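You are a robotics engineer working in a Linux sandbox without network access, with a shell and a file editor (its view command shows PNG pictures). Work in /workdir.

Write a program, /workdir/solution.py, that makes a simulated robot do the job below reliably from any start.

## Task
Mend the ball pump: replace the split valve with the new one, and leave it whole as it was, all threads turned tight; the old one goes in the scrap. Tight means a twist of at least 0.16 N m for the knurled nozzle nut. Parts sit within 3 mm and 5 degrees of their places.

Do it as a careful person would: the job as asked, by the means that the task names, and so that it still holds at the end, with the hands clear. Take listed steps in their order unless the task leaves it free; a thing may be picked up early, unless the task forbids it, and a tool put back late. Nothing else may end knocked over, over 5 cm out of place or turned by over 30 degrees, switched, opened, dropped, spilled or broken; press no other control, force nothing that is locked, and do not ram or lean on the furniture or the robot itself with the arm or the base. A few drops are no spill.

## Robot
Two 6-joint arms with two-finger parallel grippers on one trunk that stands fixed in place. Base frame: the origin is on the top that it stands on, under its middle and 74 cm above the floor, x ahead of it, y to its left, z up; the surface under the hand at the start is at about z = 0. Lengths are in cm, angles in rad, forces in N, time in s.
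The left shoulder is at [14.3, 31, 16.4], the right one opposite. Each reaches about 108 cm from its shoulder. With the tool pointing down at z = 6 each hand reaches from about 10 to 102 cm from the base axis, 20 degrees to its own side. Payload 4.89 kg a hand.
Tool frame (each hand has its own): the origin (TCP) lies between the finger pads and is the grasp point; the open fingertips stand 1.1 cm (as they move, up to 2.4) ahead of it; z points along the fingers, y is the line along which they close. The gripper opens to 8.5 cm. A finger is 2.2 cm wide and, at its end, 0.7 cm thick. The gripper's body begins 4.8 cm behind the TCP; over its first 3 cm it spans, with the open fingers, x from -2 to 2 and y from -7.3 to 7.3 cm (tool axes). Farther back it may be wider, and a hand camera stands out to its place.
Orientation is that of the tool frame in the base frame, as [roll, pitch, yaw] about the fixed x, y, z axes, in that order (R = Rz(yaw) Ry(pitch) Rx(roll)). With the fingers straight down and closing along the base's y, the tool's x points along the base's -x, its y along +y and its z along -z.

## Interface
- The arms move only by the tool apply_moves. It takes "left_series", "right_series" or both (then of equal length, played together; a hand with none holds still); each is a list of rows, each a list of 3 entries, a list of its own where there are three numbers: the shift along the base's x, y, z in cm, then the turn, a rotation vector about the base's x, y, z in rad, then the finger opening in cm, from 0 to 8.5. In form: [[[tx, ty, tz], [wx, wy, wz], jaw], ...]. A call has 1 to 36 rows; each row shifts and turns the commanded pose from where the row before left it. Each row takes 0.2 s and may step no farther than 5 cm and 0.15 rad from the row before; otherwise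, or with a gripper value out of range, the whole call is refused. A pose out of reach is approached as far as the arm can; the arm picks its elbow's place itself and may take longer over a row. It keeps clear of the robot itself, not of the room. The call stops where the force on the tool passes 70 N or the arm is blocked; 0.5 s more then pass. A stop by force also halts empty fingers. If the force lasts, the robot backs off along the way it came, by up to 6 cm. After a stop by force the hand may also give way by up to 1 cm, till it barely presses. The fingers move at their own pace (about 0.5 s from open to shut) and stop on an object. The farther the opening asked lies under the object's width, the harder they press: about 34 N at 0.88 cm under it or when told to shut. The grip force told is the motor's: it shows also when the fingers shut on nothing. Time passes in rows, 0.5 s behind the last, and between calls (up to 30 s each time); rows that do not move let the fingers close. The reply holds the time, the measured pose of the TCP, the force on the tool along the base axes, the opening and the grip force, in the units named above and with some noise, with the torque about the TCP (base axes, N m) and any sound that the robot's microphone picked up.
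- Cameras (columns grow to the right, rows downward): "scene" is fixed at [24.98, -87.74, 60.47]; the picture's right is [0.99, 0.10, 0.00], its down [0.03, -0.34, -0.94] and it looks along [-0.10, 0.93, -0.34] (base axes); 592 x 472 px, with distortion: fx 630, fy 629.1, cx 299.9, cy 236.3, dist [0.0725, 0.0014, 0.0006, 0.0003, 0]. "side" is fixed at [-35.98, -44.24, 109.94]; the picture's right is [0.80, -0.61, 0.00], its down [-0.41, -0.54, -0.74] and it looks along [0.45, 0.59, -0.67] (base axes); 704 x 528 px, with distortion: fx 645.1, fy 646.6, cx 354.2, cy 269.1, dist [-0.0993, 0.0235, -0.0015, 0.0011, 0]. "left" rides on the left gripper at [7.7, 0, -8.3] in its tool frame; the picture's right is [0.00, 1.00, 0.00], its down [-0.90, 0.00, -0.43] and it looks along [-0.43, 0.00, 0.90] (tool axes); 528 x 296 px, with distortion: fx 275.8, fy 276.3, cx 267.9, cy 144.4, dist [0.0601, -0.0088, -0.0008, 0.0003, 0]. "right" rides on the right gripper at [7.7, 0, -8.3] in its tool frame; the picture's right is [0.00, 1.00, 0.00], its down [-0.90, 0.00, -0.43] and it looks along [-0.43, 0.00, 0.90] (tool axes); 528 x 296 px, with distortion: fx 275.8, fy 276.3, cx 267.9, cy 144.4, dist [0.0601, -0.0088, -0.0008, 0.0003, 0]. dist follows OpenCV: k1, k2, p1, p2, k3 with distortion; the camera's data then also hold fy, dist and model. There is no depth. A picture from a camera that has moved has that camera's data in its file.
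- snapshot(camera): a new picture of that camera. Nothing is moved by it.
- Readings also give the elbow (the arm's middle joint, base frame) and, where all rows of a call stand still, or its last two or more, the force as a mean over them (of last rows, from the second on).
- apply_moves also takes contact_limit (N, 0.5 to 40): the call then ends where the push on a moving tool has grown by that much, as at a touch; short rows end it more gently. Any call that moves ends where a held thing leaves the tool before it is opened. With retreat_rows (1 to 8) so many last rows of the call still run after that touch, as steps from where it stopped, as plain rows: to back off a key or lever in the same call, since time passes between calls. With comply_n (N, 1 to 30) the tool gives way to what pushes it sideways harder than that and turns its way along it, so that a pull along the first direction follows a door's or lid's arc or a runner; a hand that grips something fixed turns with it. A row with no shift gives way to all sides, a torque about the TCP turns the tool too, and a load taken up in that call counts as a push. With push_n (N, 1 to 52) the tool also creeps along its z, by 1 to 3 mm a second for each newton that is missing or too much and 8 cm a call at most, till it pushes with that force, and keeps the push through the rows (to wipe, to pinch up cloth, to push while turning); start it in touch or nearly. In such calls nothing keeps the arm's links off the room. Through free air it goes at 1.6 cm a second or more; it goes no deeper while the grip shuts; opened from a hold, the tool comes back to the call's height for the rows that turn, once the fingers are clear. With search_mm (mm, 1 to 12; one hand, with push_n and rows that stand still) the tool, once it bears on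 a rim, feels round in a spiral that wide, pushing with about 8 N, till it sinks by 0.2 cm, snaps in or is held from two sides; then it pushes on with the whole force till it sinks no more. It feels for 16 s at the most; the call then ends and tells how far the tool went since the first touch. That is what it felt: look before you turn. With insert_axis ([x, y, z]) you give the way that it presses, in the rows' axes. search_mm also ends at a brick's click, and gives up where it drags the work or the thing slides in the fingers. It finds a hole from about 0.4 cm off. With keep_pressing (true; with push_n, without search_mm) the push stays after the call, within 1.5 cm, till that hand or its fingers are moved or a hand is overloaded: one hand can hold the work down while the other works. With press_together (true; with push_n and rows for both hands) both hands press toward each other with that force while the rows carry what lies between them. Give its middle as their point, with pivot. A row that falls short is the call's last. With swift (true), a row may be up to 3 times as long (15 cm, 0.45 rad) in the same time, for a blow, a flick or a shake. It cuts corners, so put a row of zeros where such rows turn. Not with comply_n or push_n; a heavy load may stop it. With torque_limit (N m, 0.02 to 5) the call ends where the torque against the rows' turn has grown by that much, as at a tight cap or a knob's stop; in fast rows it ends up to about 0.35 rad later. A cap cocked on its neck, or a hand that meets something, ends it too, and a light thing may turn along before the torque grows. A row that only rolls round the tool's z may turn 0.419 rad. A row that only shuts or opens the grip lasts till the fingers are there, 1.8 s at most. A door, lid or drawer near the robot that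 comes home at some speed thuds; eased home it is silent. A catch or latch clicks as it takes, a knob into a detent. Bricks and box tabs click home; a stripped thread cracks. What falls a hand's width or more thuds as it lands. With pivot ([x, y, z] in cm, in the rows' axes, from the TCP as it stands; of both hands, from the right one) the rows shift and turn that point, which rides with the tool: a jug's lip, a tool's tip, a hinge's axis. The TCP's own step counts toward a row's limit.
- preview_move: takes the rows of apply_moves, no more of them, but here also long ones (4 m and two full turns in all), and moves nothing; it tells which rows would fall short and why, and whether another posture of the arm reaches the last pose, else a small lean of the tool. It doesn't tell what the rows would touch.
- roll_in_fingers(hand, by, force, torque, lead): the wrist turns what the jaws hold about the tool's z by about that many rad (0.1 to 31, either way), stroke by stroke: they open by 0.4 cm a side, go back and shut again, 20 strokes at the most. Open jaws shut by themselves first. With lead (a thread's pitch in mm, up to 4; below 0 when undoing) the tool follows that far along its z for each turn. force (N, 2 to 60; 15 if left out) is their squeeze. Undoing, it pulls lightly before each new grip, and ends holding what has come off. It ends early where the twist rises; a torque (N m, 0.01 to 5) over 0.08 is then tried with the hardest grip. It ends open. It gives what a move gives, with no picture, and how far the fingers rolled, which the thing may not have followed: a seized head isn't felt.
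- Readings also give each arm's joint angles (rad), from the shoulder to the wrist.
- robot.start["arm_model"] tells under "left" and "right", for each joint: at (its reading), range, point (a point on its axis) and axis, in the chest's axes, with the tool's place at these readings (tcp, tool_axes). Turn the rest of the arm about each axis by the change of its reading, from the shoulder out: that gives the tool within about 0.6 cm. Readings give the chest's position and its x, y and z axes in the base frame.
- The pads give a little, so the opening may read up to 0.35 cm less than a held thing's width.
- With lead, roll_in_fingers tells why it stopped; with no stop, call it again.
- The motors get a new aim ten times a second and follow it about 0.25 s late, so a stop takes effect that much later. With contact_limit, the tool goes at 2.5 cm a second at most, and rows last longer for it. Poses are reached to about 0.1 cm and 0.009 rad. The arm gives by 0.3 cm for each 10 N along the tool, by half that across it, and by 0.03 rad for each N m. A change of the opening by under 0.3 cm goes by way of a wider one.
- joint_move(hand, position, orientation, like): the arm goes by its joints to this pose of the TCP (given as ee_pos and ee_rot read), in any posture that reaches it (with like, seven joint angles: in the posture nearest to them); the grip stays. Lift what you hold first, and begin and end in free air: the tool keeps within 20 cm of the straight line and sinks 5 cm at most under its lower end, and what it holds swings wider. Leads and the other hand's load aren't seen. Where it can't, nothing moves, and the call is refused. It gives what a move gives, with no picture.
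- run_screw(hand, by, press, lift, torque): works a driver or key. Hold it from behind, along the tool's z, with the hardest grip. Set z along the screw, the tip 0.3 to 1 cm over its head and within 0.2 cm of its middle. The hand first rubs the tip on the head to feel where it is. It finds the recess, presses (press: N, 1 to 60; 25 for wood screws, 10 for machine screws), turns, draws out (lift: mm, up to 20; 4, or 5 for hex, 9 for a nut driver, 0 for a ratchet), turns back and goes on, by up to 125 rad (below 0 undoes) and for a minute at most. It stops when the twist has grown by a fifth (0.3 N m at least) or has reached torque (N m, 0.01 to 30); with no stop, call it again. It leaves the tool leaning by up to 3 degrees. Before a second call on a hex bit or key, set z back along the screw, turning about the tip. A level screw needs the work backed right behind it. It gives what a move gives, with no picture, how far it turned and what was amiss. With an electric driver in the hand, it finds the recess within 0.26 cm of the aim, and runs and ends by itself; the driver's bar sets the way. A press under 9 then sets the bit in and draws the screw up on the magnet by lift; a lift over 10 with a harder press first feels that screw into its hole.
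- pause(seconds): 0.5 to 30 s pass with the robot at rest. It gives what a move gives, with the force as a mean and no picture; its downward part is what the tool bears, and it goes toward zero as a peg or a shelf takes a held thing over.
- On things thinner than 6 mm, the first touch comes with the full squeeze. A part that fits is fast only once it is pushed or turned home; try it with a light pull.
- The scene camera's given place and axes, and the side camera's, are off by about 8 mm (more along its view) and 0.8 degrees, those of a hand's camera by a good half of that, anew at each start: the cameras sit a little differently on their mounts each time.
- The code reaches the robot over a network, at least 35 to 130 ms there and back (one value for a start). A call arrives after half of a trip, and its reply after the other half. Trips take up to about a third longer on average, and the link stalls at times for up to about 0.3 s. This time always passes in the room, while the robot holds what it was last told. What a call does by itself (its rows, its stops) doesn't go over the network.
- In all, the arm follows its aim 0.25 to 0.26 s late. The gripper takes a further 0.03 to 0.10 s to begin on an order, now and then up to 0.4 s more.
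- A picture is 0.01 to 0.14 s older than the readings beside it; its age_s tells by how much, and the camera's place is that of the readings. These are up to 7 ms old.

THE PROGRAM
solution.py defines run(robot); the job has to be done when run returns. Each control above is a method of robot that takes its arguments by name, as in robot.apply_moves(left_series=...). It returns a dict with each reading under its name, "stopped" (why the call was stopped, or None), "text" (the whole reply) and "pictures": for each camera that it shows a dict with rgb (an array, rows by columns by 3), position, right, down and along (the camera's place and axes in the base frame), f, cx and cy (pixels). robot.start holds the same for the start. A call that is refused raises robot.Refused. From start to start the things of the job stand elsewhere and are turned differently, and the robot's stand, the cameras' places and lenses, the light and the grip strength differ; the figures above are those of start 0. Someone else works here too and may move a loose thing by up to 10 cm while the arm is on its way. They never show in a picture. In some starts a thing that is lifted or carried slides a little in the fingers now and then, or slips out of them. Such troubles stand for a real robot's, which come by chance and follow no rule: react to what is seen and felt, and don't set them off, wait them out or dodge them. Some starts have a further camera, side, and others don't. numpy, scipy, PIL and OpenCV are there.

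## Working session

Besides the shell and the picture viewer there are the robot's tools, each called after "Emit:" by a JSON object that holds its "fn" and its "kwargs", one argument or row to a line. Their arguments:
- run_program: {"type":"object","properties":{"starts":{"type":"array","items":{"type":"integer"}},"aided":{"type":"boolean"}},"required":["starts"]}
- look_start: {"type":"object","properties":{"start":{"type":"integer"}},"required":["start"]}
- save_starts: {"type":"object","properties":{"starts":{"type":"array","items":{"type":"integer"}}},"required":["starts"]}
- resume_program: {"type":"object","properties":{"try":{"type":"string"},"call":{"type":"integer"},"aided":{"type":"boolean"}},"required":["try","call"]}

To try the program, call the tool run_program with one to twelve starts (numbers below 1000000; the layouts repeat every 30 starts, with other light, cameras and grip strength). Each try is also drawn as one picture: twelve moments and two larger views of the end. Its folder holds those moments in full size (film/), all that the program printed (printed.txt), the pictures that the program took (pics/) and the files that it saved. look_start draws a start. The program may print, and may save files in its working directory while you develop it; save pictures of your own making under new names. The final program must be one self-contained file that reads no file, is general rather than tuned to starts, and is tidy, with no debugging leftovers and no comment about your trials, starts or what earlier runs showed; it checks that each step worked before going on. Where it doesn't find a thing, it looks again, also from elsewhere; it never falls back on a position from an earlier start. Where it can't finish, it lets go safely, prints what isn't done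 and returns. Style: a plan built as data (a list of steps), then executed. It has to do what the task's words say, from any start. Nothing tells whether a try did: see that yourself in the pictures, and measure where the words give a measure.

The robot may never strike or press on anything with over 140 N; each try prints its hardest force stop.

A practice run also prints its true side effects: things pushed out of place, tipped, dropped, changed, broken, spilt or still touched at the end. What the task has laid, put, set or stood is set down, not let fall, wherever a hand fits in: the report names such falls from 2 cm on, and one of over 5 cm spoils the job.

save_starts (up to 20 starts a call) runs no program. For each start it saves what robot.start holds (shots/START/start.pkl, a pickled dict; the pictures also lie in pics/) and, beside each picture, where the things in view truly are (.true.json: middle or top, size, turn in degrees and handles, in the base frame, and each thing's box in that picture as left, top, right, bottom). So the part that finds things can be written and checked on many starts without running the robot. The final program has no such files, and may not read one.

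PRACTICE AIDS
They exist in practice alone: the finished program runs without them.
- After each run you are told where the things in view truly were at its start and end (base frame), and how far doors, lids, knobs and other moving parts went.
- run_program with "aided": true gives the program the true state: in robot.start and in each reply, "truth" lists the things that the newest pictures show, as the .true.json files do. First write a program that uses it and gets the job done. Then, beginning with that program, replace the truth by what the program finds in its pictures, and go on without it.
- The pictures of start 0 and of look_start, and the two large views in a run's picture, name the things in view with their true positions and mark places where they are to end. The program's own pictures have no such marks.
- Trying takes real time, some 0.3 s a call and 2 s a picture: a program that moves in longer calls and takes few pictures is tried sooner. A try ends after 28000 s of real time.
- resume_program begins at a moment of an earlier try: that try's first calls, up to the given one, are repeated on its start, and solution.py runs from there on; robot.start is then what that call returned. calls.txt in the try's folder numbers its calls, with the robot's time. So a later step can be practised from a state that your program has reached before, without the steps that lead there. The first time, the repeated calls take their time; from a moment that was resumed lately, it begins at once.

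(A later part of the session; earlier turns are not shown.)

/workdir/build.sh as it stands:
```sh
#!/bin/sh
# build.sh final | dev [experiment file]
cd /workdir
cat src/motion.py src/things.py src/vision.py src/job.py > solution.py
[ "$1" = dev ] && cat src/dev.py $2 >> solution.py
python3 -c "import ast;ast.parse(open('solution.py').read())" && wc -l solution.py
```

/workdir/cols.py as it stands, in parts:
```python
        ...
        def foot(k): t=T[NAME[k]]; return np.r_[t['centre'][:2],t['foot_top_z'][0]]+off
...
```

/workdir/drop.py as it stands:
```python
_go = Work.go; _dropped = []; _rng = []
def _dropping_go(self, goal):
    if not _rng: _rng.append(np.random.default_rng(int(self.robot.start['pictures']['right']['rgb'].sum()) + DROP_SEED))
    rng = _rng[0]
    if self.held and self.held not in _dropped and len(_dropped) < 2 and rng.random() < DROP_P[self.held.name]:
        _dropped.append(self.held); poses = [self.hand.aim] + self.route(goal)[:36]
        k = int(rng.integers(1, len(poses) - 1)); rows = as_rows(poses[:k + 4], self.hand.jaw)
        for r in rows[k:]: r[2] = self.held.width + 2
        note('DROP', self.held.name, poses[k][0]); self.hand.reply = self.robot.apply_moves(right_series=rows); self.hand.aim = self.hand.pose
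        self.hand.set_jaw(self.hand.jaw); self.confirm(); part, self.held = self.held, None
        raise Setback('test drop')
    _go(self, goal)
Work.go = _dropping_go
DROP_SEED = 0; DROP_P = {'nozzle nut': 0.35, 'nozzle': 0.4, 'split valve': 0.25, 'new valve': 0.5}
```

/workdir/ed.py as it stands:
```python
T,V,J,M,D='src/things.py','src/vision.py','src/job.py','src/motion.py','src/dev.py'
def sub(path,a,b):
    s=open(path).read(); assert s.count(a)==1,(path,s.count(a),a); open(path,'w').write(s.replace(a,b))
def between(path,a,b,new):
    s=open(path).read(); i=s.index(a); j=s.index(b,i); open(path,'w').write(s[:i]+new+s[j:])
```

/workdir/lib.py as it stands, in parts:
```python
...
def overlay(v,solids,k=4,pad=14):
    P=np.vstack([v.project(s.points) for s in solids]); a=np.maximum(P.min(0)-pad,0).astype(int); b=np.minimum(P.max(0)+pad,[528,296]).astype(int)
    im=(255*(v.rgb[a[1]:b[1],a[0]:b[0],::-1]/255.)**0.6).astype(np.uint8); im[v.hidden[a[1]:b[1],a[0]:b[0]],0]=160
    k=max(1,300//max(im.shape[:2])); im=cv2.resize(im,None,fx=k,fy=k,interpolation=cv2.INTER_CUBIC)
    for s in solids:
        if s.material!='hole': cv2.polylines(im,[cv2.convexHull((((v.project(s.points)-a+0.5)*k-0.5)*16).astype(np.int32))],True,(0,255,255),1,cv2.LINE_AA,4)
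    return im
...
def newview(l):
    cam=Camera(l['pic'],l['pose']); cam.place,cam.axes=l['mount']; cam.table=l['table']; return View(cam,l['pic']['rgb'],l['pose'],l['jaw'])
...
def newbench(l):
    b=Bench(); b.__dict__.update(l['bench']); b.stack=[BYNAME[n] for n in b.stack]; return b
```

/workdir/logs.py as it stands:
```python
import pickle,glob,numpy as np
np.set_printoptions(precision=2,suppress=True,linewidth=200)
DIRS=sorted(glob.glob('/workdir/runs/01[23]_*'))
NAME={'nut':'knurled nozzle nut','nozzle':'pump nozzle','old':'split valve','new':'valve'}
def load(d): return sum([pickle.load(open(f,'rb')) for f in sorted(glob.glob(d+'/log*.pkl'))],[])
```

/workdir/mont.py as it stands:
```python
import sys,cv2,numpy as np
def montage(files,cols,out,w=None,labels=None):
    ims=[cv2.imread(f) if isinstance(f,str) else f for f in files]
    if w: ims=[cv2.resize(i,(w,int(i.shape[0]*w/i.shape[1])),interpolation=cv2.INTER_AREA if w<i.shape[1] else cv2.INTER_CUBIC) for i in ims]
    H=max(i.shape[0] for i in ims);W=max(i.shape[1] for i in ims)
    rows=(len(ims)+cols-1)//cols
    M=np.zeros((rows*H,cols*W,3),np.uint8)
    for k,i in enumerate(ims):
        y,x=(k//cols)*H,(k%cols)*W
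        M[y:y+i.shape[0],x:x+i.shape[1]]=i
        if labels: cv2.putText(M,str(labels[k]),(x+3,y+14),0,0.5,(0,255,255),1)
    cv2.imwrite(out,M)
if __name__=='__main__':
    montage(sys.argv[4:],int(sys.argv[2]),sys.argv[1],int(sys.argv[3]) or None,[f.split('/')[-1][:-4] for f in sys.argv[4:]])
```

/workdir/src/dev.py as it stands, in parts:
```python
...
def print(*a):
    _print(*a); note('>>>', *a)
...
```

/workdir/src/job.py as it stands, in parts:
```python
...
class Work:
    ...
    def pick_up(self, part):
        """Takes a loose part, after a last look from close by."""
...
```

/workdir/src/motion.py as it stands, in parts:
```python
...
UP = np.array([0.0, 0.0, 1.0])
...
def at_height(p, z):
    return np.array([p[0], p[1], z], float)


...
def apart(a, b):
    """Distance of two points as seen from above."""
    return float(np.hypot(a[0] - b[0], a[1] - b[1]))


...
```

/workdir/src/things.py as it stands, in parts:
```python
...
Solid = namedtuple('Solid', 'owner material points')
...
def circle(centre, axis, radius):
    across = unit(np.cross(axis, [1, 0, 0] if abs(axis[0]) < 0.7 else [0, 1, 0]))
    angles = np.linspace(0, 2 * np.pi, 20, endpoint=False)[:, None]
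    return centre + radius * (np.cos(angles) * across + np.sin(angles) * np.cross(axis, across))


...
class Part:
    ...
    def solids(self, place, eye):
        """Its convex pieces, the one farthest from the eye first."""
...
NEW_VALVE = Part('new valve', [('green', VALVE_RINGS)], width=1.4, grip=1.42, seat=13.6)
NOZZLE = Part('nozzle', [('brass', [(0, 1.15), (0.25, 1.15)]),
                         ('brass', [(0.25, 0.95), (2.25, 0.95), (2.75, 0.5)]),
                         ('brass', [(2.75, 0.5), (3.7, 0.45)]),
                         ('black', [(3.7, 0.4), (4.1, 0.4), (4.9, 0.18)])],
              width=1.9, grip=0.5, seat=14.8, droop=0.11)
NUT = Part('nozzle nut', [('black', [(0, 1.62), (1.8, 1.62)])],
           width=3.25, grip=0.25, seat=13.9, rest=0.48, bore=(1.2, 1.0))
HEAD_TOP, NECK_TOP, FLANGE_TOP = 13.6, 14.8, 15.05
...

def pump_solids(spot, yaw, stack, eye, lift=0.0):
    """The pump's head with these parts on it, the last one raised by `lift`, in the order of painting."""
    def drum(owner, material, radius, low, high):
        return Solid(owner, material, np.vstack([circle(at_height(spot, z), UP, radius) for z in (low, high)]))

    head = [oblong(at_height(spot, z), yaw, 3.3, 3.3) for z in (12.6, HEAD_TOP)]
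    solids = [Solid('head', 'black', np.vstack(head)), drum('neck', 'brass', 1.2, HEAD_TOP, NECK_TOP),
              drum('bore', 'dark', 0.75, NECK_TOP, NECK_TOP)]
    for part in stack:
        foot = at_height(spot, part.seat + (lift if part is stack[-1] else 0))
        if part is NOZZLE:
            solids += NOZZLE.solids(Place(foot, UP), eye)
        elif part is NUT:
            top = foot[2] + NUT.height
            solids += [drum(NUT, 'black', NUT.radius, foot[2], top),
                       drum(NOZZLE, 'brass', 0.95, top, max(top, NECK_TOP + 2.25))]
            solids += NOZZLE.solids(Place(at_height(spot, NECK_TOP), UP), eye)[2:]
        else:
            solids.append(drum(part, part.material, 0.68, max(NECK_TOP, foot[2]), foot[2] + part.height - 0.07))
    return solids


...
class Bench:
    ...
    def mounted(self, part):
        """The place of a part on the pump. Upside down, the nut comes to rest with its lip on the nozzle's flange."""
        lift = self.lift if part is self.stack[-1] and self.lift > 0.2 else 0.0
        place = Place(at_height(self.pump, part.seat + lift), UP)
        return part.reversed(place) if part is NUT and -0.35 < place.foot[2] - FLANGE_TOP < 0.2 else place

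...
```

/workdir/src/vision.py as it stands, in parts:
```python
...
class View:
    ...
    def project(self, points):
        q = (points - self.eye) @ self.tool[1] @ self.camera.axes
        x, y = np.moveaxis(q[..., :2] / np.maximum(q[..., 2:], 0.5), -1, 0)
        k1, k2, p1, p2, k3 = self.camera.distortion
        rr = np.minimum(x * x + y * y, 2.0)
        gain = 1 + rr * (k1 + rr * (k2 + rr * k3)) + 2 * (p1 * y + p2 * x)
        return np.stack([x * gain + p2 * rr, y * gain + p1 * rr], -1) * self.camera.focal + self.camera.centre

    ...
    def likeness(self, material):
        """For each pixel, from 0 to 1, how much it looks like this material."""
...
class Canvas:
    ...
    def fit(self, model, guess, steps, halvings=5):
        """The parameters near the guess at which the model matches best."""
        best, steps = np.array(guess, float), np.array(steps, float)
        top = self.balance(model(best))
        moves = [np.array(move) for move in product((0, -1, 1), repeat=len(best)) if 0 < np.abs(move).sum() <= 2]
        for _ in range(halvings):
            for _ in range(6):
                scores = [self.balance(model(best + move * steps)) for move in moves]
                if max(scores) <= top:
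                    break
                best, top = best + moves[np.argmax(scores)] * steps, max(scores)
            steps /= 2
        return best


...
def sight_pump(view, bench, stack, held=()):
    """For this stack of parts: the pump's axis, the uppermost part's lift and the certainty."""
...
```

```bash
cd /workdir; grep -h BREAKAWAY runs/019_*/out.txt; for s in 8 0 3 4 11 20; do echo == $s; awk '/STEP put the nut back/{f=1} f' runs/019_start$s/out.txt | grep 'STEP\|>>>\|sight_pump\|touch\|feel\|roll\|hold' | cut -c1-150 | head -$([ $s = 8 ] && echo 60 || echo 26); done
```

```text
 950.9 BREAKAWAY 0.004:-0.17 0.006:-0.29 0.014:-0.29 0.014:-0.32 0.023:-0.30 0.025:-0.28 0.034:-0.28 0.044:-0.23 0.044:-0.33 0.053:-0.30 0.063:-0.26 0.063:-0.24 0.074:-0.30 0.074:-0.27 0.107:-0.26 0.137:-0.18 0.166:-0.20 0.199:-0.18 0.231:-0.18 0.263:-0.13 0.290:-0.13 0.325:-0.08
1249.7 BREAKAWAY 0.000:-0.01 0.001:-0.23 0.010:-0.30 0.010:-0.29 0.018:-0.26 0.029:-0.27 0.029:-0.28 0.038:-0.24 0.038:-0.29 0.048:-0.27 0.057:-0.29 0.057:-0.23 0.068:-0.21 0.078:-0.24 0.104:-0.20 0.139:-0.19 0.167:-0.17 0.196:-0.15 0.228:-0.12 0.260:-0.08 0.289:-0.09 0.315:-0.03
 998.3 BREAKAWAY 0.001:-0.14 0.001:-0.19 0.010:-0.24 0.020:-0.22 0.020:-0.22 0.029:-0.23 0.039:-0.25 0.039:-0.21 0.048:-0.23 0.048:-0.21 0.059:-0.17 0.069:-0.22 0.069:-0.21 0.082:-0.16 0.110:-0.17 0.141:-0.16 0.169:-0.11 0.199:-0.14 0.230:-0.10 0.263:-0.04 0.296:-0.05 0.319:0.02
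1034.0 BREAKAWAY 0.002:-0.19 0.011:-0.20 0.011:-0.25 0.020:-0.27 0.028:-0.26 0.028:-0.24 0.037:-0.22 0.046:-0.24 0.046:-0.20 0.054:-0.26 0.063:-0.26 0.063:-0.25 0.072:-0.24 0.081:-0.24 0.109:-0.24 0.142:-0.20 0.171:-0.14 0.200:-0.16 0.229:-0.10 0.262:-0.10 0.291:-0.09 0.323:-0.06
 789.1 BREAKAWAY 0.000:0.03 0.005:-0.15 0.007:-0.24 0.018:-0.23 0.018:-0.22 0.030:-0.19 0.030:-0.18 0.042:-0.20 0.042:-0.16 0.049:-0.20 0.061:-0.11 0.067:-0.12 0.074:-0.05 0.079:-0.12 0.102:-0.24 0.135:-0.25 0.163:-0.26 0.198:-0.22 0.224:-0.22 0.255:-0.16 0.285:-0.16 0.317:-0.14
== 8
 563.4 STEP put the nut back
 583.9     hold nozzle nut [0.14 0.   1.3 ] lean 2.35 w 3.33 err [-0.02 -0.07 -0.02]
 595.5     PIC 60 check_hold<g [22.01  4.54  8.52] | split valve [21.5, 40.3, 1.6] t0 | nozzle nut [22.9, 6.0, 7.5] t90
 595.5     hold nozzle nut [0.14 0.   1.25] lean 2.35 w 3.33 err [ 0.    0.04 -0.04]
 600.2       touch True [22.18  4.51  2.68] foot [22.58  5.19  1.7 ]
 624.6     hold nozzle nut [1.17 0.   2.52] lean 0.78 w 3.32 err [-0.08  0.05  0.03]
 633.2     PIC 65 check_hold<g [18.72  5.06  8.71] | nozzle nut [18.9, 5.8, 6.9] t179
 633.2     hold nozzle nut [1.17 0.   2.7 ] lean 0.78 w 3.32 err [-0.2  -0.01  0.24]
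 638.1       touch True [18.73  4.94  2.73] foot [19.    5.97 -0.01]
 660.6     hold nozzle nut [ 0.09 -0.    2.68] lean 0.00 w 3.28 err [ 0.19  0.08 -0.  ]
 667.6   PIC 70 check_hold<g [17.08 19.98 25.38]
 667.6   hold nozzle nut [0.09 0.   2.68] lean 0.00 w 3.28 err [ 0.21 -0.01 -0.  ]
 667.6   sight_pump  [new valve, nozzle] [#] -> [[16.97 19.91  0.  ], 0.00, 0.8905999] (0.1s)
 674.8   touch True [16.99 20.04 19.91] foot [16.97 19.95 17.23]
 681.0   feel [16.85 20.04 17.79]  it sank and bears again, or is held from two sides; the commanded pose is now the measured one
 698.0   feel [16.8  20.24 17.84] 
 706.4     sight_pump  [new valve, nozzle, nozzle nut] -> [[17.   19.96  0.  ], 1.13, 0.42064452] (1.2s)
 706.4     sight_pump  [split valve] -> [[16.98 19.93  0.  ], -1.12, -0.9393954] (0.3s)
 706.4     sight_pump  [new valve] -> [[16.98 19.93  0.  ], -1.12, -1.0] (0.3s)
 706.4     sight_pump  [new valve, nozzle] -> [[16.98 19.96  0.  ], 0.15, 0.15995103] (0.3s)
 706.4     sight_pump  [] -> [[16.98 19.89  0.  ], 0.00, 0.2117768] (0.0s)
 713.7     sight_pump  [new valve, nozzle, nozzle nut] -> [[17.   20.08  0.  ], 1.03, 0.5677115] (0.9s)
 713.7 STEP put the nut back
 720.7     sight_pump  [new valve, nozzle, nozzle nut] -> [[16.98 20.05  0.  ], 1.10, 0.35352752] (0.6s)
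 720.7 >>> Setback: the nozzle nut is not seen on the pump.
 728.4     sight_pump  [new valve, nozzle, nozzle nut] -> [[17.   19.95  0.  ], 1.10, 0.4512778] (0.8s)
 728.4     sight_pump  [split valve] -> [[16.98 19.88  0.  ], -1.12, -0.9712154] (0.2s)
 728.4     sight_pump  [new valve] -> [[16.98 19.88  0.  ], -1.12, -1.0] (0.2s)
 728.4     sight_pump  [new valve, nozzle] -> [[16.99 19.91  0.  ], 0.15, 0.1887789] (0.4s)
 728.4     sight_pump  [] -> [[16.99 19.9   0.  ], 0.00, 0.24196501] (0.1s)
 735.4     sight_pump  [new valve, nozzle, nozzle nut] -> [[17.   20.06  0.  ], 1.00, 0.55153215] (0.6s)
 735.4 STEP put the nut back
 742.1     sight_pump  [new valve, nozzle, nozzle nut] -> [[17.   20.04  0.  ], 1.20, 0.37829998] (0.6s)
 742.1 >>> Setback: the nozzle nut is not seen on the pump.
 748.8     sight_pump  [new valve, nozzle, nozzle nut] -> [[16.99 19.98  0.  ], 1.10, 0.44951323] (0.8s)
 748.8     sight_pump  [split valve] -> [[16.98 19.9   0.  ], -1.12, -0.9610863] (0.2s)
 748.8     sight_pump  [new valve] -> [[16.98 19.9   0.  ], -1.12, -1.0] (0.2s)
 748.8     sight_pump  [new valve, nozzle] -> [[16.97 19.93  0.  ], 0.12, 0.1766668] (0.4s)
 748.8     sight_pump  [] -> [[16.97 19.9   0.  ], 0.00, 0.19203357] (0.1s)
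 755.7     sight_pump  [new valve, nozzle, nozzle nut] -> [[17.04 20.06  0.  ], 1.05, 0.56064874] (0.8s)
 755.7 STEP put the nut back
 762.5     sight_pump  [new valve, nozzle, nozzle nut] -> [[16.99 20.05  0.  ], 1.15, 0.36557922] (0.5s)
 762.5 >>> Setback: the nozzle nut is not seen on the pump.
 769.2     sight_pump  [new valve, nozzle, nozzle nut] -> [[16.97 19.95  0.  ], 1.20, 0.42998308] (1.0s)
 769.2     sight_pump  [split valve] -> [[16.97 19.91  0.  ], -1.12, -0.8808561] (0.2s)
 769.2     sight_pump  [new valve] -> [[16.97 19.91  0.  ], -1.12, -1.0] (0.2s)
 769.2     sight_pump  [new valve, nozzle] -> [[16.94 19.91  0.  ], 0.15, 0.15450451] (0.4s)
 769.2     sight_pump  [] -> [[16.95 19.9   0.  ], 0.00, 0.18196112] (0.1s)
 776.4     sight_pump  [new valve, nozzle, nozzle nut] -> [[17.02 20.08  0.  ], 0.97, 0.56863725] (0.7s)
 776.4 STEP put the nut back
 784.2     sight_pump  [new valve, nozzle, nozzle nut] -> [[16.99 20.03  0.  ], 1.20, 0.36982659] (0.8s)
 784.2 >>> Setback: the nozzle nut is not seen on the pump.
 791.1     sight_pump  [new valve, nozzle, nozzle nut] -> [[16.98 19.94  0.  ], 1.10, 0.42781013] (0.8s)
 791.1     sight_pump  [split valve] -> [[16.98 19.9   0.  ], -1.12, -0.9716305] (0.2s)
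 791.1     sight_pump  [new valve] -> [[16.98 19.9   0.  ], -1.12, -1.0] (0.2s)
 791.1     sight_pump  [new valve, nozzle] -> [[16.97 19.9   0.  ], 0.13, 0.17926103] (0.4s)
 791.1     sight_pump  [] -> [[16.97 19.85  0.  ], 0.00, 0.22933368] (0.1s)
 798.1     sight_pump  [new valve, nozzle, nozzle nut] -> [[17.02 20.06  0.  ], 1.00, 0.565893] (0.5s)
 798.1 STEP put the nut back
 804.6     sight_pump  [new valve, nozzle, nozzle nut] -> [[16.97 20.01  0.  ], 1.23, 0.35017636] (0.5s)
== 0
 512.3 STEP put the nut back
 530.9     hold nozzle nut [ 0.08 -0.    1.29] lean 2.35 w 3.32 err [0.02 0.12 0.02]
 542.6     PIC 60 check_hold<g [22.5   0.27  8.63] | nozzle nut [22.9, 1.9, 7.7] t90
 542.6     hold nozzle nut [ 0.08 -0.    1.17] lean 2.35 w 3.32 err [-0.01 -0.03 -0.04]
 547.0       touch True [22.59  0.36  2.62] foot [22.79  1.1   1.74]
 567.8     hold nozzle nut [1.15 0.   2.54] lean 0.78 w 3.3 err [-0.1  -0.02  0.01]
 576.4     PIC 65 check_hold<g [18.73  5.    8.63] | nozzle nut [19.0, 5.9, 6.9] t180
 576.4     hold nozzle nut [1.15 0.   2.59] lean 0.78 w 3.3 err [-0.03  0.03  0.06]
 580.9       touch True [18.73  4.98  2.68] foot [18.99  5.95  0.03]
 601.4     hold nozzle nut [ 0.06 -0.    2.61] lean -0.00 w 3.19 err [0.04 0.03 0.  ]
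 608.1   PIC 70 check_hold<g [16.97 19.94 25.3 ]
 608.1   hold nozzle nut [0.06 0.   2.64] lean -0.00 w 3.19 err [0.02 0.04 0.04]
 608.1   sight_pump  [new valve, nozzle] [#] -> [[17.02 19.95  0.  ], 0.00, 0.8971985] (0.2s)
 615.2   touch True [17.05 19.98 19.74] foot [17.04 19.93 17.1 ]
 619.3   feel [17.04 19.99 17.71]  it sank and bears again, or is held from two sides; the commanded pose is now the measured one
 636.3   feel [17.06 19.99 17.69] 
 643.1     sight_pump  [new valve, nozzle, nozzle nut] -> [[16.96 19.94  0.  ], 1.17, 0.6736946] (0.8s)
 643.1 STEP put the nut back
 646.3     sight_pump  [new valve, nozzle, nozzle nut] -> [[17.   20.01  0.  ], 1.00, 0.59191746] (0.7s)
 651.5     hold nozzle nut [-0.01 -0.    0.72] lean 3.14 w 3.25 err [-0.11  0.03  0.02]
 659.4     PIC 73 check_hold<g [18.99  1.96  8.49] | nozzle nut [18.9, 1.9, 6.9] t179
 659.4     hold nozzle nut [-0.01  0.    0.74] lean 3.14 w 3.25 err [-0.09 -0.05  0.05]
 663.9       touch True [18.94  1.94  2.5 ] foot [18.94  1.94  1.76]
 671.8     sight_pump  [new valve, nozzle, nozzle nut] -> [[16.97 19.89  0.  ], -2.43, 0.407309] (0.9s)
 671.8     sight_pump  [split valve] -> [[16.97 19.94  0.  ], -1.10, -1.0] (0.2s)
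 671.8     sight_pump  [new valve] -> [[16.97 19.94  0.  ], -1.10, -1.0] (0.2s)
== 3
 539.2 STEP put the nut back
 562.8     hold nozzle nut [0.13 0.   1.32] lean 2.35 w 3.22 err [0.15 0.08 0.15]
 573.3     PIC 60 check_hold<g [13.73 12.21  8.62] | nozzle nut [14.9, 11.0, 7.7] t90
 573.3     hold nozzle nut [0.13 0.   1.25] lean 2.35 w 3.22 err [0.04 0.03 0.04]
 577.9       touch True [13.77 12.26  2.49] foot [14.33 11.7   1.51]
 606.5     hold nozzle nut [ 1.11 -0.    2.49] lean 0.78 w 3.28 err [0.07 0.01 0.05]
 616.4     PIC 65 check_hold<g [15.27 10.07  8.53] | split valve [19.6, 39.8, 1.6] t0 | nozzle nut [15.0, 10.9, 6.9] t179
 616.4     hold nozzle nut [1.11 0.   2.49] lean 0.78 w 3.28 err [-0.06 -0.04  0.08]
 621.0       touch True [15.24 10.07  2.55] foot [14.98 11.    0.  ]
 642.7     hold nozzle nut [0.01 0.   2.65] lean 0.00 w 3.29 err [ 0.13 -0.02 -0.  ]
 649.5   PIC 70 check_hold<g [16.96 24.92 25.26]
 649.5   hold nozzle nut [0.01 0.   2.7 ] lean 0.00 w 3.29 err [ 0.2  -0.01  0.04]
 649.5   sight_pump  [new valve, nozzle] [#] -> [[16.92 24.81  0.  ], 0.00, 0.8690788] (0.1s)
 659.4   touch True [16.94 24.85 17.75] foot [16.94 24.84 15.05]
 676.5   feel [16.94 24.78 17.73] 
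 693.3   feel [16.95 24.82 17.74] 
 701.1     sight_pump  [new valve, nozzle, nozzle nut] -> [[17.   24.79  0.  ], 0.93, 0.5732644] (0.9s)
 701.1 STEP put the nut back
 704.3     sight_pump  [new valve, nozzle, nozzle nut] -> [[16.9  24.81  0.  ], 0.60, 0.5945791] (0.6s)
 709.5     hold nozzle nut [0.02 0.   0.73] lean -3.14 w 3.27 err [0.11 0.08 0.27]
 720.3     PIC 73 check_hold<g [15.01 10.94  8.6 ] | nozzle nut [15.1, 10.9, 7.3] t180
 720.3     hold nozzle nut [0.02 0.   0.56] lean -3.14 w 3.27 err [ 0.11 -0.04  0.16]
 724.9       touch True [14.96 10.92  2.35] foot [14.95 10.93  1.79]
 736.2     sight_pump  [new valve, nozzle, nozzle nut] -> [[17.   24.68  0.  ], -2.32, 0.3566147] (1.1s)
 736.2     sight_pump  [split valve] -> [[17.02 24.81  0.  ], -1.05, -0.9992819] (0.2s)
 736.2     sight_pump  [new valve] -> [[17.02 24.81  0.  ], -1.10, -1.0] (0.2s)
== 4
 508.2 STEP put the nut back
 527.4     hold nozzle nut [ 0.1  -0.    1.29] lean 2.35 w 3.24 err [0.03 0.02 0.03]
 538.2     PIC 60 check_hold<g [22.11  4.44  8.59] | split valve [29.6, 27.4, 1.6] t0 | nozzle nut [23.0, 6.0, 7.6] t90
 538.2     hold nozzle nut [0.1  0.   1.37] lean 2.35 w 3.24 err [ 0.04 -0.01  0.03]
 542.9       touch True [22.04  4.41  2.58] foot [22.49  5.18  1.54]
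 564.0     hold nozzle nut [1.16 0.   2.53] lean 0.78 w 3.28 err [-0.01 -0.06  0.11]
 566.6 >>> Setback: the nozzle nut has slipped out of the fingers.
 575.2     sight_pump  [new valve, nozzle, nozzle nut] -> [[17.04 19.84  0.  ], -2.38, 0.33076045] (0.9s)
 575.2     sight_pump  [split valve] -> [[17.03 19.92  0.  ], -1.05, -0.9988626] (0.2s)
 575.2     sight_pump  [new valve] -> [[17.03 19.92  0.  ], -1.10, -1.0] (0.2s)
 575.2     sight_pump  [new valve, nozzle] -> [[17.04 19.92  0.  ], -0.10, 0.8161169] (0.3s)
 575.2 STEP put the nut back
 603.1     hold nozzle nut [0.   0.   2.62] lean 0.00 w 3.24 err [ 0.04 -0.01  0.  ]
 610.0   PIC 71 check_hold<g [17.05 19.91 25.3 ] | split valve [29.6, 27.4, 1.6] t0
 610.0   hold nozzle nut [0.   0.   2.65] lean 0.00 w 3.24 err [0.1  0.03 0.04]
 610.0   sight_pump  [new valve, nozzle] [#] -> [[17.04 19.89  0.  ], 0.00, 0.8651858] (0.2s)
 621.3   touch True [17.04 19.87 17.  ] foot [17.04 19.85 14.35]
 627.0     sight_pump  [new valve, nozzle, nozzle nut] -> [[17.   19.94  0.  ], 0.30, 0.84749925] (0.9s)
 627.0 STEP turn the nut tight
 630.5   sight_pump  [new valve, nozzle, nozzle nut] -> [[17.   19.89  0.  ], 0.30, 0.77912384] (0.5s)
 636.5   touch True [17.01 19.92 16.92] foot [17.02 19.93 14.27]
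 678.0   roll 12.008 [17.02 20.05 16.71] 4.83 
 722.8   roll 6.528 [17.08 19.92 16.7 ] 4.83 the twist at the wrist rose to the torque asked for
 728.7     sight_pump  [new valve, nozzle, nozzle nut] -> [[17.   19.92  0.  ], -0.15, 0.8925038] (0.6s)
 728.7 STEP see that the split valve is still in the scrap
 738.7 STEP take the hand away
== 11
 655.1 STEP put the nut back
 681.2     hold nozzle nut [0.32 0.   1.37] lean 2.27 w 3.23 err [ 0.11 -0.08  0.13]
 696.6     PIC 71 check_hold<g [17.35 -3.43  8.87] | nozzle nut [16.9, -2.0, 7.7] t90
 696.6     hold nozzle nut [0.32 0.   1.39] lean 2.27 w 3.23 err [ 0.03 -0.06  0.11]
 701.4       touch True [17.31 -3.47  2.79] foot [17.14 -2.85  1.51]
 726.2     hold nozzle nut [0.92 0.   2.7 ] lean 0.70 w 3.22 err [ 0.03 -0.08  0.  ]
 735.9     PIC 76 check_hold<g [16.85  4.81  8.65] | split valve [2.2, 20.4, 1.6] t0 | nozzle nut [16.9, 5.8, 6.9] t179
 735.9     hold nozzle nut [0.92 0.   2.75] lean 0.70 w 3.22 err [-0.02  0.05  0.08]
 740.5       touch True [16.9   5.04  2.68] foot [16.91  6.1  -0.02]
 764.0     hold nozzle nut [0.03 0.   2.55] lean 0.00 w 3.16 err [0.11 0.07 0.  ]
 770.7   PIC 81 check_hold<g [17.01 20.03 25.07] | split valve [2.2, 20.4, 1.6] t0
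 770.7   hold nozzle nut [0.03 0.   2.65] lean 0.00 w 3.16 err [-0.01 -0.    0.08]
 770.7   sight_pump  [new valve, nozzle] [#] -> [[16.98 19.89  0.  ], 0.00, 0.9050885] (0.1s)
 778.1   touch True [17.   19.91 19.68] foot [16.99 19.9  17.03]
 796.9   feel [16.98 19.82 17.63] 
 813.7   feel [16.91 19.75 17.65] 
 820.8     sight_pump  [new valve, nozzle, nozzle nut] -> [[16.97 19.91  0.  ], 1.07, 0.63293165] (0.8s)
 820.8 STEP put the nut back
 824.0     sight_pump  [new valve, nozzle, nozzle nut] -> [[16.97 19.88  0.  ], 0.85, 0.55952585] (0.5s)
 829.4     hold nozzle nut [ 0.13 -0.    0.68] lean 3.14 w 3.27 err [0.03 0.09 0.13]
 843.2     PIC 84 check_hold<g [16.88  1.68  8.43] | nozzle nut [16.8, 1.8, 7.0] t179
 843.2     hold nozzle nut [ 0.13 -0.    0.63] lean 3.14 w 3.21 err [-0.01  0.05  0.1 ]
 848.0       touch True [17.01  1.82  2.35] foot [16.98  1.94  1.72]
 861.0     sight_pump  [new valve, nozzle, nozzle nut] -> [[16.97 19.81  0.  ], -2.32, 0.40689906] (0.8s)
 861.0     sight_pump  [split valve] -> [[16.98 19.91  0.  ], -1.05, -0.8938248] (0.2s)
 861.0     sight_pump  [new valve] -> [[16.98 19.91  0.  ], -1.10, -1.0] (0.2s)
== 20
 420.3 STEP put the nut back
 440.5     hold nozzle nut [ 0.19 -0.    1.25] lean 2.35 w 3.36 err [0.16 0.12 0.16]
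 452.6     PIC 45 check_hold<g [22.59  0.33  8.72] | nozzle nut [23.0, 1.9, 7.9] t90
 452.6     hold nozzle nut [0.19 0.   1.25] lean 2.35 w 3.36 err [ 0.13 -0.01  0.15]
 457.6       touch True [22.58  0.33  2.53] foot [22.77  1.04  1.51]
 481.8     hold nozzle nut [1.1  0.   2.57] lean 0.78 w 3.24 err [0.02 0.15 0.14]
 491.4     PIC 50 check_hold<g [18.63  4.93  8.63] | nozzle nut [18.9, 5.9, 7.0] t179
 491.4     hold nozzle nut [1.1  0.   2.72] lean 0.78 w 3.24 err [0.03 0.   0.22]
 496.2       touch True [18.73  4.97  2.57] foot [19.03  6.06 -0.14]
 516.9     hold nozzle nut [0.01 0.   2.75] lean 0.00 w 3.35 err 
 524.7   PIC 55 check_hold<g [16.95 19.83 25.24]
 524.7   hold nozzle nut [0.01 0.   2.88] lean 0.00 w 3.35 err [0.18 0.   0.14]
 524.7   sight_pump  [new valve, nozzle] [#] -> [[16.94 19.84  0.  ], 0.00, 0.8712218] (0.1s)
 534.4   touch True [16.9  19.78 17.83] foot [16.9  19.77 14.95]
 551.6   feel [16.85 19.67 17.83] 
 568.4   feel [16.87 19.37 17.99] 
 575.4     sight_pump  [new valve, nozzle, nozzle nut] -> [[16.96 19.84  0.  ], 1.10, 0.50982577] (0.9s)
 575.4 STEP put the nut back
 579.8     sight_pump  [new valve, nozzle, nozzle nut] -> [[16.89 19.82  0.  ], 0.95, 0.48035076] (1.3s)
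 585.7     hold nozzle nut [0.08 0.   0.91] lean 3.14 w 3.32 err [0.2 0.  0.1]
 593.5     PIC 58 check_hold<g [19.01  2.08  8.68] | nozzle nut [19.0, 2.1, 7.0] t179
 593.5     hold nozzle nut [0.08 0.   0.91] lean 3.14 w 3.32 err [ 0.09 -0.02  0.13]
 598.2       touch True [18.94  2.08  2.63] foot [18.9   2.01  1.72]
 607.1     sight_pump  [new valve, nozzle, nozzle nut] -> [[16.97 19.76  0.  ], -2.38, 0.30800036] (1.0s)
 607.1     sight_pump  [split valve] -> [[17.02 19.86  0.  ], -1.12, -0.9974662] (0.2s)
 607.1     sight_pump  [new valve] -> [[17.02 19.86  0.  ], -1.12, -1.0] (0.2s)
```

```bash
cd /workdir && cat > t14.py <<'E'
from lib import *
ims=[]
for s,idx in ((8,(71,72,73)),(20,(56,57)),(3,(71,72)),(4,(72,73))):
    L=load(f'runs/019_start{s}')
    for i in idx:
        l=L[i]; v=newview(l); b=newbench(l); st=[NEW_VALVE,NOZZLE,NUT]
        pump,lift,c=sight_pump(v,b,st); so=pump_solids(pump,b.plate[1],st,v.eye,lift); print(s,i,l['tag'],lift,c)
        im=overlay(v,[q for q in so if q.owner is NUT],pad=16); ims.append(cv2.resize(im,(250,250)))
        P=v.project([q for q in so if q.owner is NUT][0].points); a=np.maximum(P.min(0)-16,0).astype(int); e=(P.max(0)+16).astype(int)
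        ims.append(cv2.resize(cv2.cvtColor((255*v.likeness('black')[a[1]:e[1],a[0]:e[0]]).astype(np.uint8),cv2.COLOR_GRAY2BGR),(250,250)))
montage(ims,6,'v/a.png')
E
python3 t14.py; grep -n 'STEP\|>>>\|hold \|choose.*lean -\?0.[5-9]\|dimple' runs/019_start11/out.txt | sed -n '/new valve in/,/nozzle back/p' | cut -c1-150
```

```text
8 71 look_at<inspect 1.1250000000000002 0.42064452
8 72 look_at<inspect 1.0250000000000001 0.5677115
8 73 reach_on_pump<take_off 1.1 0.35352752
20 56 look_at<inspect 1.0999999999999999 0.50982577
20 57 reach_on_pump<take_off 0.9500000000000001 0.48035076
3 71 look_at<inspect 0.925 0.5732644
3 72 reach_on_pump<take_off 0.6000000000000001 0.5945791
4 72 look_at<inspect 0.30000000000000004 0.84749925
4 73 reach_on_pump<tighten 0.30000000000000004 0.77912384
111: 295.5 STEP put the new valve in
120: 305.2       shows_dimple Place([21.82  9.79  0.  ] [0. 0. 1.]) -> True (0.0s)
121: 305.2       shows_dimple Place([21.84  9.8   0.  ] [0. 0. 1.]) -> True (0.0s)
122: 305.2     choose cost 0.00 heading -1.83 lean -0.79 jaw 3.2 room 1.7
127: 317.2     hold new valve [0.75 0.   1.66] lean 2.35 w 1.4 err [ 0.06 -0.02  0.06]
129: 319.8     choose cost 12.15 heading -4.19 lean 0.78 jaw 3.2 room 1.5
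131: 341.3     hold new valve [0.75 0.   1.58] lean 2.35 w 1.4 err [ 0.    0.04 -0.03]
149: 365.5     hold new valve [1.23 0.   1.9 ] lean 1.57 w 1.34 err [ 0.01 -0.    0.  ]
153: 379.2     hold new valve [1.23 0.   1.97] lean 1.57 w 1.34 err [0.06 0.05 0.1 ]
166: 397.1     choose cost 0.00 heading -1.04 lean -0.79 jaw 3.2 room 2.1
171: 414.1     hold new valve [0.51 0.   3.28] lean 0.78 w 1.39 err [ 0.05 -0.07  0.05]
173: 416.7     choose cost 0.15 heading -4.19 lean 0.78 jaw 3.2 room 1.5
175: 425.9     hold new valve [0.51 0.   3.23] lean 0.78 w 1.39 err [-0.    0.   -0.02]
188: 443.3       shows_dimple Place([12.95  9.79  0.  ] [0. 0. 1.]) -> False (0.0s)
189: 443.3       shows_dimple Place([13.01  9.85  0.  ] [0. 0. 1.]) -> False (0.0s)
190: 443.3     choose cost 0.00 heading -1.05 lean -0.79 jaw 3.2 room 2.2
195: 459.4     hold new valve [ 0.62 -0.    1.74] lean 2.35 w 1.38 err 
197: 462.0     choose cost 12.15 heading -4.19 lean 0.78 jaw 3.2 room 1.5
199: 479.5     hold new valve [ 0.62 -0.    1.61] lean 2.35 w 1.38 err [ 0.07 -0.01 -0.05]
217: 504.1     hold new valve [ 1.22 -0.    1.93] lean 1.57 w 1.39 err [ 0.04  0.1  -0.  ]
221: 517.4     hold new valve [1.22 0.   2.  ] lean 1.57 w 1.39 err [0.01 0.01 0.06]
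234: 536.5     choose cost 0.00 heading -1.02 lean -0.79 jaw 3.2 room 2.2
239: 551.7     hold new valve [0.62 0.   3.2 ] lean 0.78 w 1.35 err [ 0.07 -0.06  0.07]
241: 554.3     choose cost 0.15 heading -4.19 lean 0.78 jaw 3.2 room 1.5
243: 563.0     hold new valve [0.62 0.   3.12] lean 0.78 w 1.35 err [ 0.08 -0.01  0.01]
248: 571.2 >>> Setback: the new valve cannot be stood upright.
259: 578.6 STEP put the new valve in
268: 587.9       shows_dimple Place([13.07 10.13  0.  ] [0. 0. 1.]) -> True (0.0s)
274: 596.0     hold new valve [-0.09  0.    3.78] lean 0.00 w 1.38 err [ 0.04  0.07 -0.  ]
277: 601.9   hold new valve [-0.09  0.    3.78] lean 0.00 w 1.38 err [ 0.08 -0.02 -0.01]
287: 613.4 STEP put the nozzle back
```

View /workdir/v/a.png

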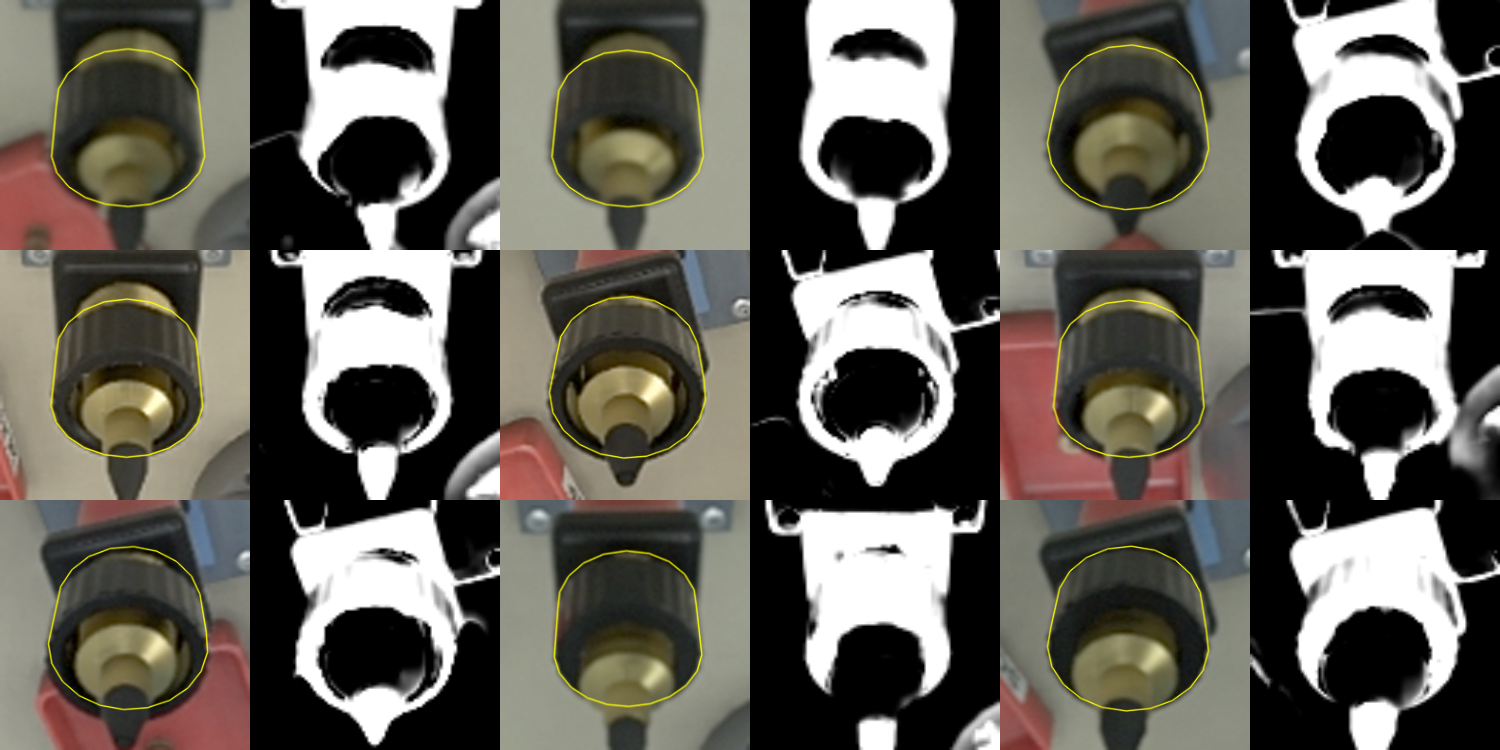

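```bash
cd /workdir && cat > t15.py <<'E'
from lib import *
import glob,sys
old=pump_solids
def new(spot, yaw, stack, eye, lift=0.0):
    so=old(spot,yaw,stack,eye,lift)
    if stack and stack[-1] is NUT and NUT.seat+lift>FLANGE_TOP-0.35:
        top=NUT.seat+lift+NUT.height
        k=[i for i,s in enumerate(so) if s.owner is NUT][0]
        so.insert(k+1,Solid(NOZZLE,'brass',circle(at_height(spot,top),UP,1.22)))
    return so
for d in sorted(glob.glob('runs/019_*')):
    L=load(d); n=0
    for i,l in enumerate(L):
        t={q['name']:q for q in l['truth'] or []}.get(NAME['nut'])
        if t and not l['held'] and t['centre'][2]>13 and ('inspect' in l['tag'] or 'reach_on' in l['tag']) and n<9:
            v=newview(l); b=newbench(l); st=[NEW_VALVE,NOZZLE,NUT]; out=[]; n+=1
            for f in (old,new):
                pump_solids=f; pump,lift,c=sight_pump(v,b,st); out.append('lift %5.2f cert %.2f err %.2f'%(lift,c,apart(pump,t['centre'])))
            print(d[-7:],i,l['tag'][:9],'true %.1f t%3d'%(t['centre'][2]-14.8,t['tilt']),' | '.join(out))
E
python3 t15.py
```

```text
_start0 8 look_at<i true 0.0 t  0 lift -0.08 cert 0.90 err 0.02 | lift -0.08 cert 0.90 err 0.02
_start0 11 reach_on_ true 0.0 t  0 lift -0.18 cert 0.73 err 0.06 | lift -0.18 cert 0.73 err 0.06
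_start0 71 look_at<i true 1.2 t180 lift  1.17 cert 0.67 err 0.05 | lift  1.17 cert 0.67 err 0.05
_start0 72 reach_on_ true 1.2 t180 lift  1.00 cert 0.59 err 0.11 | lift  1.00 cert 0.59 err 0.11
_start0 90 look_at<i true 0.5 t  0 lift  0.38 cert 0.90 err 0.03 | lift  0.38 cert 0.90 err 0.03
_start0 91 reach_on_ true 0.5 t  0 lift  0.33 cert 0.75 err 0.03 | lift  0.33 cert 0.75 err 0.03
_start0 92 look_at<i true 0.0 t  0 lift -0.08 cert 0.90 err 0.07 | lift -0.08 cert 0.90 err 0.07
_start0 96 reach_on_ true 0.0 t  0 lift -0.15 cert 0.81 err 0.09 | lift -0.15 cert 0.81 err 0.09
start11 8 look_at<i true 0.0 t  0 lift -0.13 cert 0.88 err 0.08 | lift -0.13 cert 0.88 err 0.08
start11 11 reach_on_ true 0.0 t  0 lift -0.13 cert 0.83 err 0.07 | lift -0.13 cert 0.83 err 0.07
start11 82 look_at<i true 1.2 t180 lift  1.07 cert 0.63 err 0.03 | lift  1.07 cert 0.63 err 0.03
start11 83 reach_on_ true 1.2 t180 lift  0.85 cert 0.56 err 0.04 | lift  0.85 cert 0.56 err 0.04
start11 111 look_at<i true 0.5 t  0 lift  0.33 cert 0.87 err 0.08 | lift  0.33 cert 0.87 err 0.08
start11 112 reach_on_ true 0.5 t  0 lift  0.30 cert 0.81 err 0.03 | lift  0.30 cert 0.81 err 0.03
start11 113 look_at<i true 0.0 t  0 lift -0.10 cert 0.86 err 0.09 | lift -0.10 cert 0.86 err 0.09
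start11 117 reach_on_ true 0.0 t  0 lift -0.08 cert 0.77 err 0.10 | lift -0.08 cert 0.77 err 0.10
start20 8 look_at<i true 0.0 t  0 lift -0.18 cert 0.86 err 0.19 | lift -0.18 cert 0.86 err 0.19
start20 11 reach_on_ true 0.0 t  0 lift -0.28 cert 0.81 err 0.14 | lift -0.28 cert 0.81 err 0.14
start20 56 look_at<i true 1.2 t180 lift  1.10 cert 0.51 err 0.16 | lift  1.10 cert 0.51 err 0.16
start20 57 reach_on_ true 1.2 t180 lift  0.95 cert 0.48 err 0.21 | lift  0.95 cert 0.48 err 0.21
start20 77 look_at<i true 0.5 t  0 lift  0.28 cert 0.85 err 0.14 | lift  0.28 cert 0.85 err 0.14
start20 78 reach_on_ true 0.5 t  0 lift  0.23 cert 0.76 err 0.09 | lift  0.23 cert 0.76 err 0.09
start20 79 look_at<i true 0.0 t  0 lift -0.20 cert 0.88 err 0.12 | lift -0.20 cert 0.88 err 0.12
start20 83 reach_on_ true 0.0 t  0 lift -0.20 cert 0.81 err 0.11 | lift -0.20 cert 0.81 err 0.11
_start3 8 look_at<i true 0.0 t  0 lift -0.10 cert 0.84 err 0.14 | lift -0.10 cert 0.84 err 0.14
_start3 11 reach_on_ true 0.0 t  0 lift -0.18 cert 0.84 err 0.14 | lift -0.18 cert 0.84 err 0.14
_start3 71 look_at<i true 1.2 t180 lift  0.93 cert 0.57 err 0.11 | lift  0.93 cert 0.57 err 0.11
_start3 72 reach_on_ true 1.2 t180 lift  0.60 cert 0.59 err 0.13 | lift  0.60 cert 0.59 err 0.13
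_start3 90 look_at<i true 0.5 t  0 lift  0.35 cert 0.84 err 0.12 | lift  0.35 cert 0.84 err 0.12
_start3 91 reach_on_ true 0.5 t  0 lift  0.30 cert 0.74 err 0.18 | lift  0.30 cert 0.74 err 0.18
_start3 92 look_at<i true 0.0 t  0 lift -0.18 cert 0.86 err 0.12 | lift -0.18 cert 0.86 err 0.12
_start3 96 reach_on_ true 0.0 t  0 lift -0.23 cert 0.83 err 0.12 | lift -0.23 cert 0.83 err 0.12
_start4 8 look_at<i true 0.0 t  0 lift -0.10 cert 0.88 err 0.10 | lift -0.10 cert 0.88 err 0.10
_start4 11 reach_on_ true 0.0 t  0 lift -0.18 cert 0.80 err 0.09 | lift -0.18 cert 0.80 err 0.09
_start4 72 look_at<i true 0.5 t  0 lift  0.30 cert 0.85 err 0.06 | lift  0.30 cert 0.85 err 0.06
_start4 73 reach_on_ true 0.5 t  0 lift  0.30 cert 0.78 err 0.11 | lift  0.30 cert 0.78 err 0.11
_start4 74 look_at<i true 0.0 t  0 lift -0.15 cert 0.89 err 0.08 | lift -0.15 cert 0.89 err 0.08
_start4 78 reach_on_ true 0.0 t  0 lift -0.15 cert 0.82 err 0.12 | lift -0.15 cert 0.82 err 0.12
_start8 8 look_at<i true 0.0 t  0 lift -0.13 cert 0.89 err 0.01 | lift -0.13 cert 0.89 err 0.01
_start8 11 reach_on_ true 0.0 t  0 lift -0.25 cert 0.79 err 0.03 | lift -0.25 cert 0.79 err 0.03
_start8 71 look_at<i true 1.2 t180 lift  1.13 cert 0.42 err 0.17 | lift  1.13 cert 0.42 err 0.17
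_start8 72 look_at<i true 1.2 t180 lift  1.03 cert 0.57 err 0.10 | lift  1.03 cert 0.57 err 0.10
_start8 73 reach_on_ true 1.2 t180 lift  1.10 cert 0.35 err 0.13 | lift  1.10 cert 0.35 err 0.13
_start8 74 look_at<i true 1.2 t180 lift  1.10 cert 0.45 err 0.18 | lift  1.10 cert 0.45 err 0.18
_start8 75 look_at<i true 1.2 t180 lift  1.00 cert 0.55 err 0.10 | lift  1.00 cert 0.55 err 0.10
_start8 76 reach_on_ true 1.2 t180 lift  1.20 cert 0.38 err 0.11 | lift  1.20 cert 0.38 err 0.11
_start8 77 look_at<i true 1.2 t180 lift  1.10 cert 0.45 err 0.16 | lift  1.10 cert 0.45 err 0.16
```

```bash
cd /workdir && sed -i 's/^import glob,sys/import glob,sys,lib/; s/pump_solids=f;/lib.pump_solids=f;/' t15.py && python3 t15.py | grep -v 'true 0.0'
```

```text
_start0 71 look_at<i true 1.2 t180 lift  1.17 cert 0.67 err 0.05 | lift  1.25 cert 0.81 err 0.07
_start0 72 reach_on_ true 1.2 t180 lift  1.00 cert 0.59 err 0.11 | lift  0.80 cert 0.62 err 0.15
_start0 90 look_at<i true 0.5 t  0 lift  0.38 cert 0.90 err 0.03 | lift  0.38 cert 0.90 err 0.03
_start0 91 reach_on_ true 0.5 t  0 lift  0.33 cert 0.75 err 0.03 | lift  0.33 cert 0.75 err 0.03
start11 82 look_at<i true 1.2 t180 lift  1.07 cert 0.63 err 0.03 | lift  1.05 cert 0.80 err 0.06
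start11 83 reach_on_ true 1.2 t180 lift  0.85 cert 0.56 err 0.04 | lift  0.93 cert 0.79 err 0.03
start11 111 look_at<i true 0.5 t  0 lift  0.33 cert 0.87 err 0.08 | lift  0.33 cert 0.87 err 0.08
start11 112 reach_on_ true 0.5 t  0 lift  0.30 cert 0.81 err 0.03 | lift  0.30 cert 0.81 err 0.03
start20 56 look_at<i true 1.2 t180 lift  1.10 cert 0.51 err 0.16 | lift  1.12 cert 0.71 err 0.15
start20 57 reach_on_ true 1.2 t180 lift  0.95 cert 0.48 err 0.21 | lift  1.05 cert 0.73 err 0.20
start20 77 look_at<i true 0.5 t  0 lift  0.28 cert 0.85 err 0.14 | lift  0.28 cert 0.85 err 0.14
start20 78 reach_on_ true 0.5 t  0 lift  0.23 cert 0.76 err 0.09 | lift  0.23 cert 0.76 err 0.09
_start3 71 look_at<i true 1.2 t180 lift  0.93 cert 0.57 err 0.11 | lift  1.03 cert 0.73 err 0.08
_start3 72 reach_on_ true 1.2 t180 lift  0.60 cert 0.59 err 0.13 | lift  0.85 cert 0.72 err 0.08
_start3 90 look_at<i true 0.5 t  0 lift  0.35 cert 0.84 err 0.12 | lift  0.35 cert 0.84 err 0.12
_start3 91 reach_on_ true 0.5 t  0 lift  0.30 cert 0.74 err 0.18 | lift  0.30 cert 0.74 err 0.18
_start4 72 look_at<i true 0.5 t  0 lift  0.30 cert 0.85 err 0.06 | lift  0.30 cert 0.85 err 0.06
_start4 73 reach_on_ true 0.5 t  0 lift  0.30 cert 0.78 err 0.11 | lift  0.30 cert 0.78 err 0.11
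_start8 71 look_at<i true 1.2 t180 lift  1.13 cert 0.42 err 0.17 | lift  1.25 cert 0.57 err 0.15
_start8 72 look_at<i true 1.2 t180 lift  1.03 cert 0.57 err 0.10 | lift  1.10 cert 0.75 err 0.10
_start8 73 reach_on_ true 1.2 t180 lift  1.10 cert 0.35 err 0.13 | lift  1.27 cert 0.63 err 0.15
_start8 74 look_at<i true 1.2 t180 lift  1.10 cert 0.45 err 0.18 | lift  1.30 cert 0.59 err 0.18
_start8 75 look_at<i true 1.2 t180 lift  1.00 cert 0.55 err 0.10 | lift  1.12 cert 0.71 err 0.10
_start8 76 reach_on_ true 1.2 t180 lift  1.20 cert 0.38 err 0.11 | lift  1.30 cert 0.66 err 0.12
_start8 77 look_at<i true 1.2 t180 lift  1.10 cert 0.45 err 0.16 | lift  1.35 cert 0.59 err 0.18
```

```bash
cd /workdir && cat > e12.py <<'E'
from ed import *
sub(T,'''def pump_solids(''','''def rests_upside_down(lift):
    """Upside down, the nut comes to rest this far over its seat, with its lip on the nozzle's flange."""
    return -0.35 < NUT.seat + lift - FLANGE_TOP < 0.4


def pump_solids(''')
sub(T,'''            solids += [drum(NUT, 'black', NUT.radius, foot[2], top),
                       drum(NOZZLE, 'brass', 0.95, top, max(top, NECK_TOP + 2.25))]
''','''            solids.append(drum(NUT, 'black', NUT.radius, foot[2], top))
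            if rests_upside_down(lift):
                solids.append(drum(NOZZLE, 'brass', NUT.bore[0], top, top))
            solids.append(drum(NOZZLE, 'brass', 0.95, top, max(top, NECK_TOP + 2.25)))
''')
sub(T,'''        """The place of a part on the pump. Upside down, the nut comes to rest with its lip on the nozzle's flange."""''','''        """The place of a part on the pump."""''')
sub(T,"if part is NUT and -0.35 < place.foot[2] - FLANGE_TOP < 0.2 else place","if part is NUT and rests_upside_down(lift) else place")
sub(J,'''        for _ in range(6):
            self.pick_up(part)''','''        for _ in range(8):
            self.pick_up(part)''')
E
python3 e12.py; sed -i 's/^DROP_SEED = 0/DROP_SEED = 1/' drop.py; ./build.sh dev drop.py
```

```text
1656 solution.py
```

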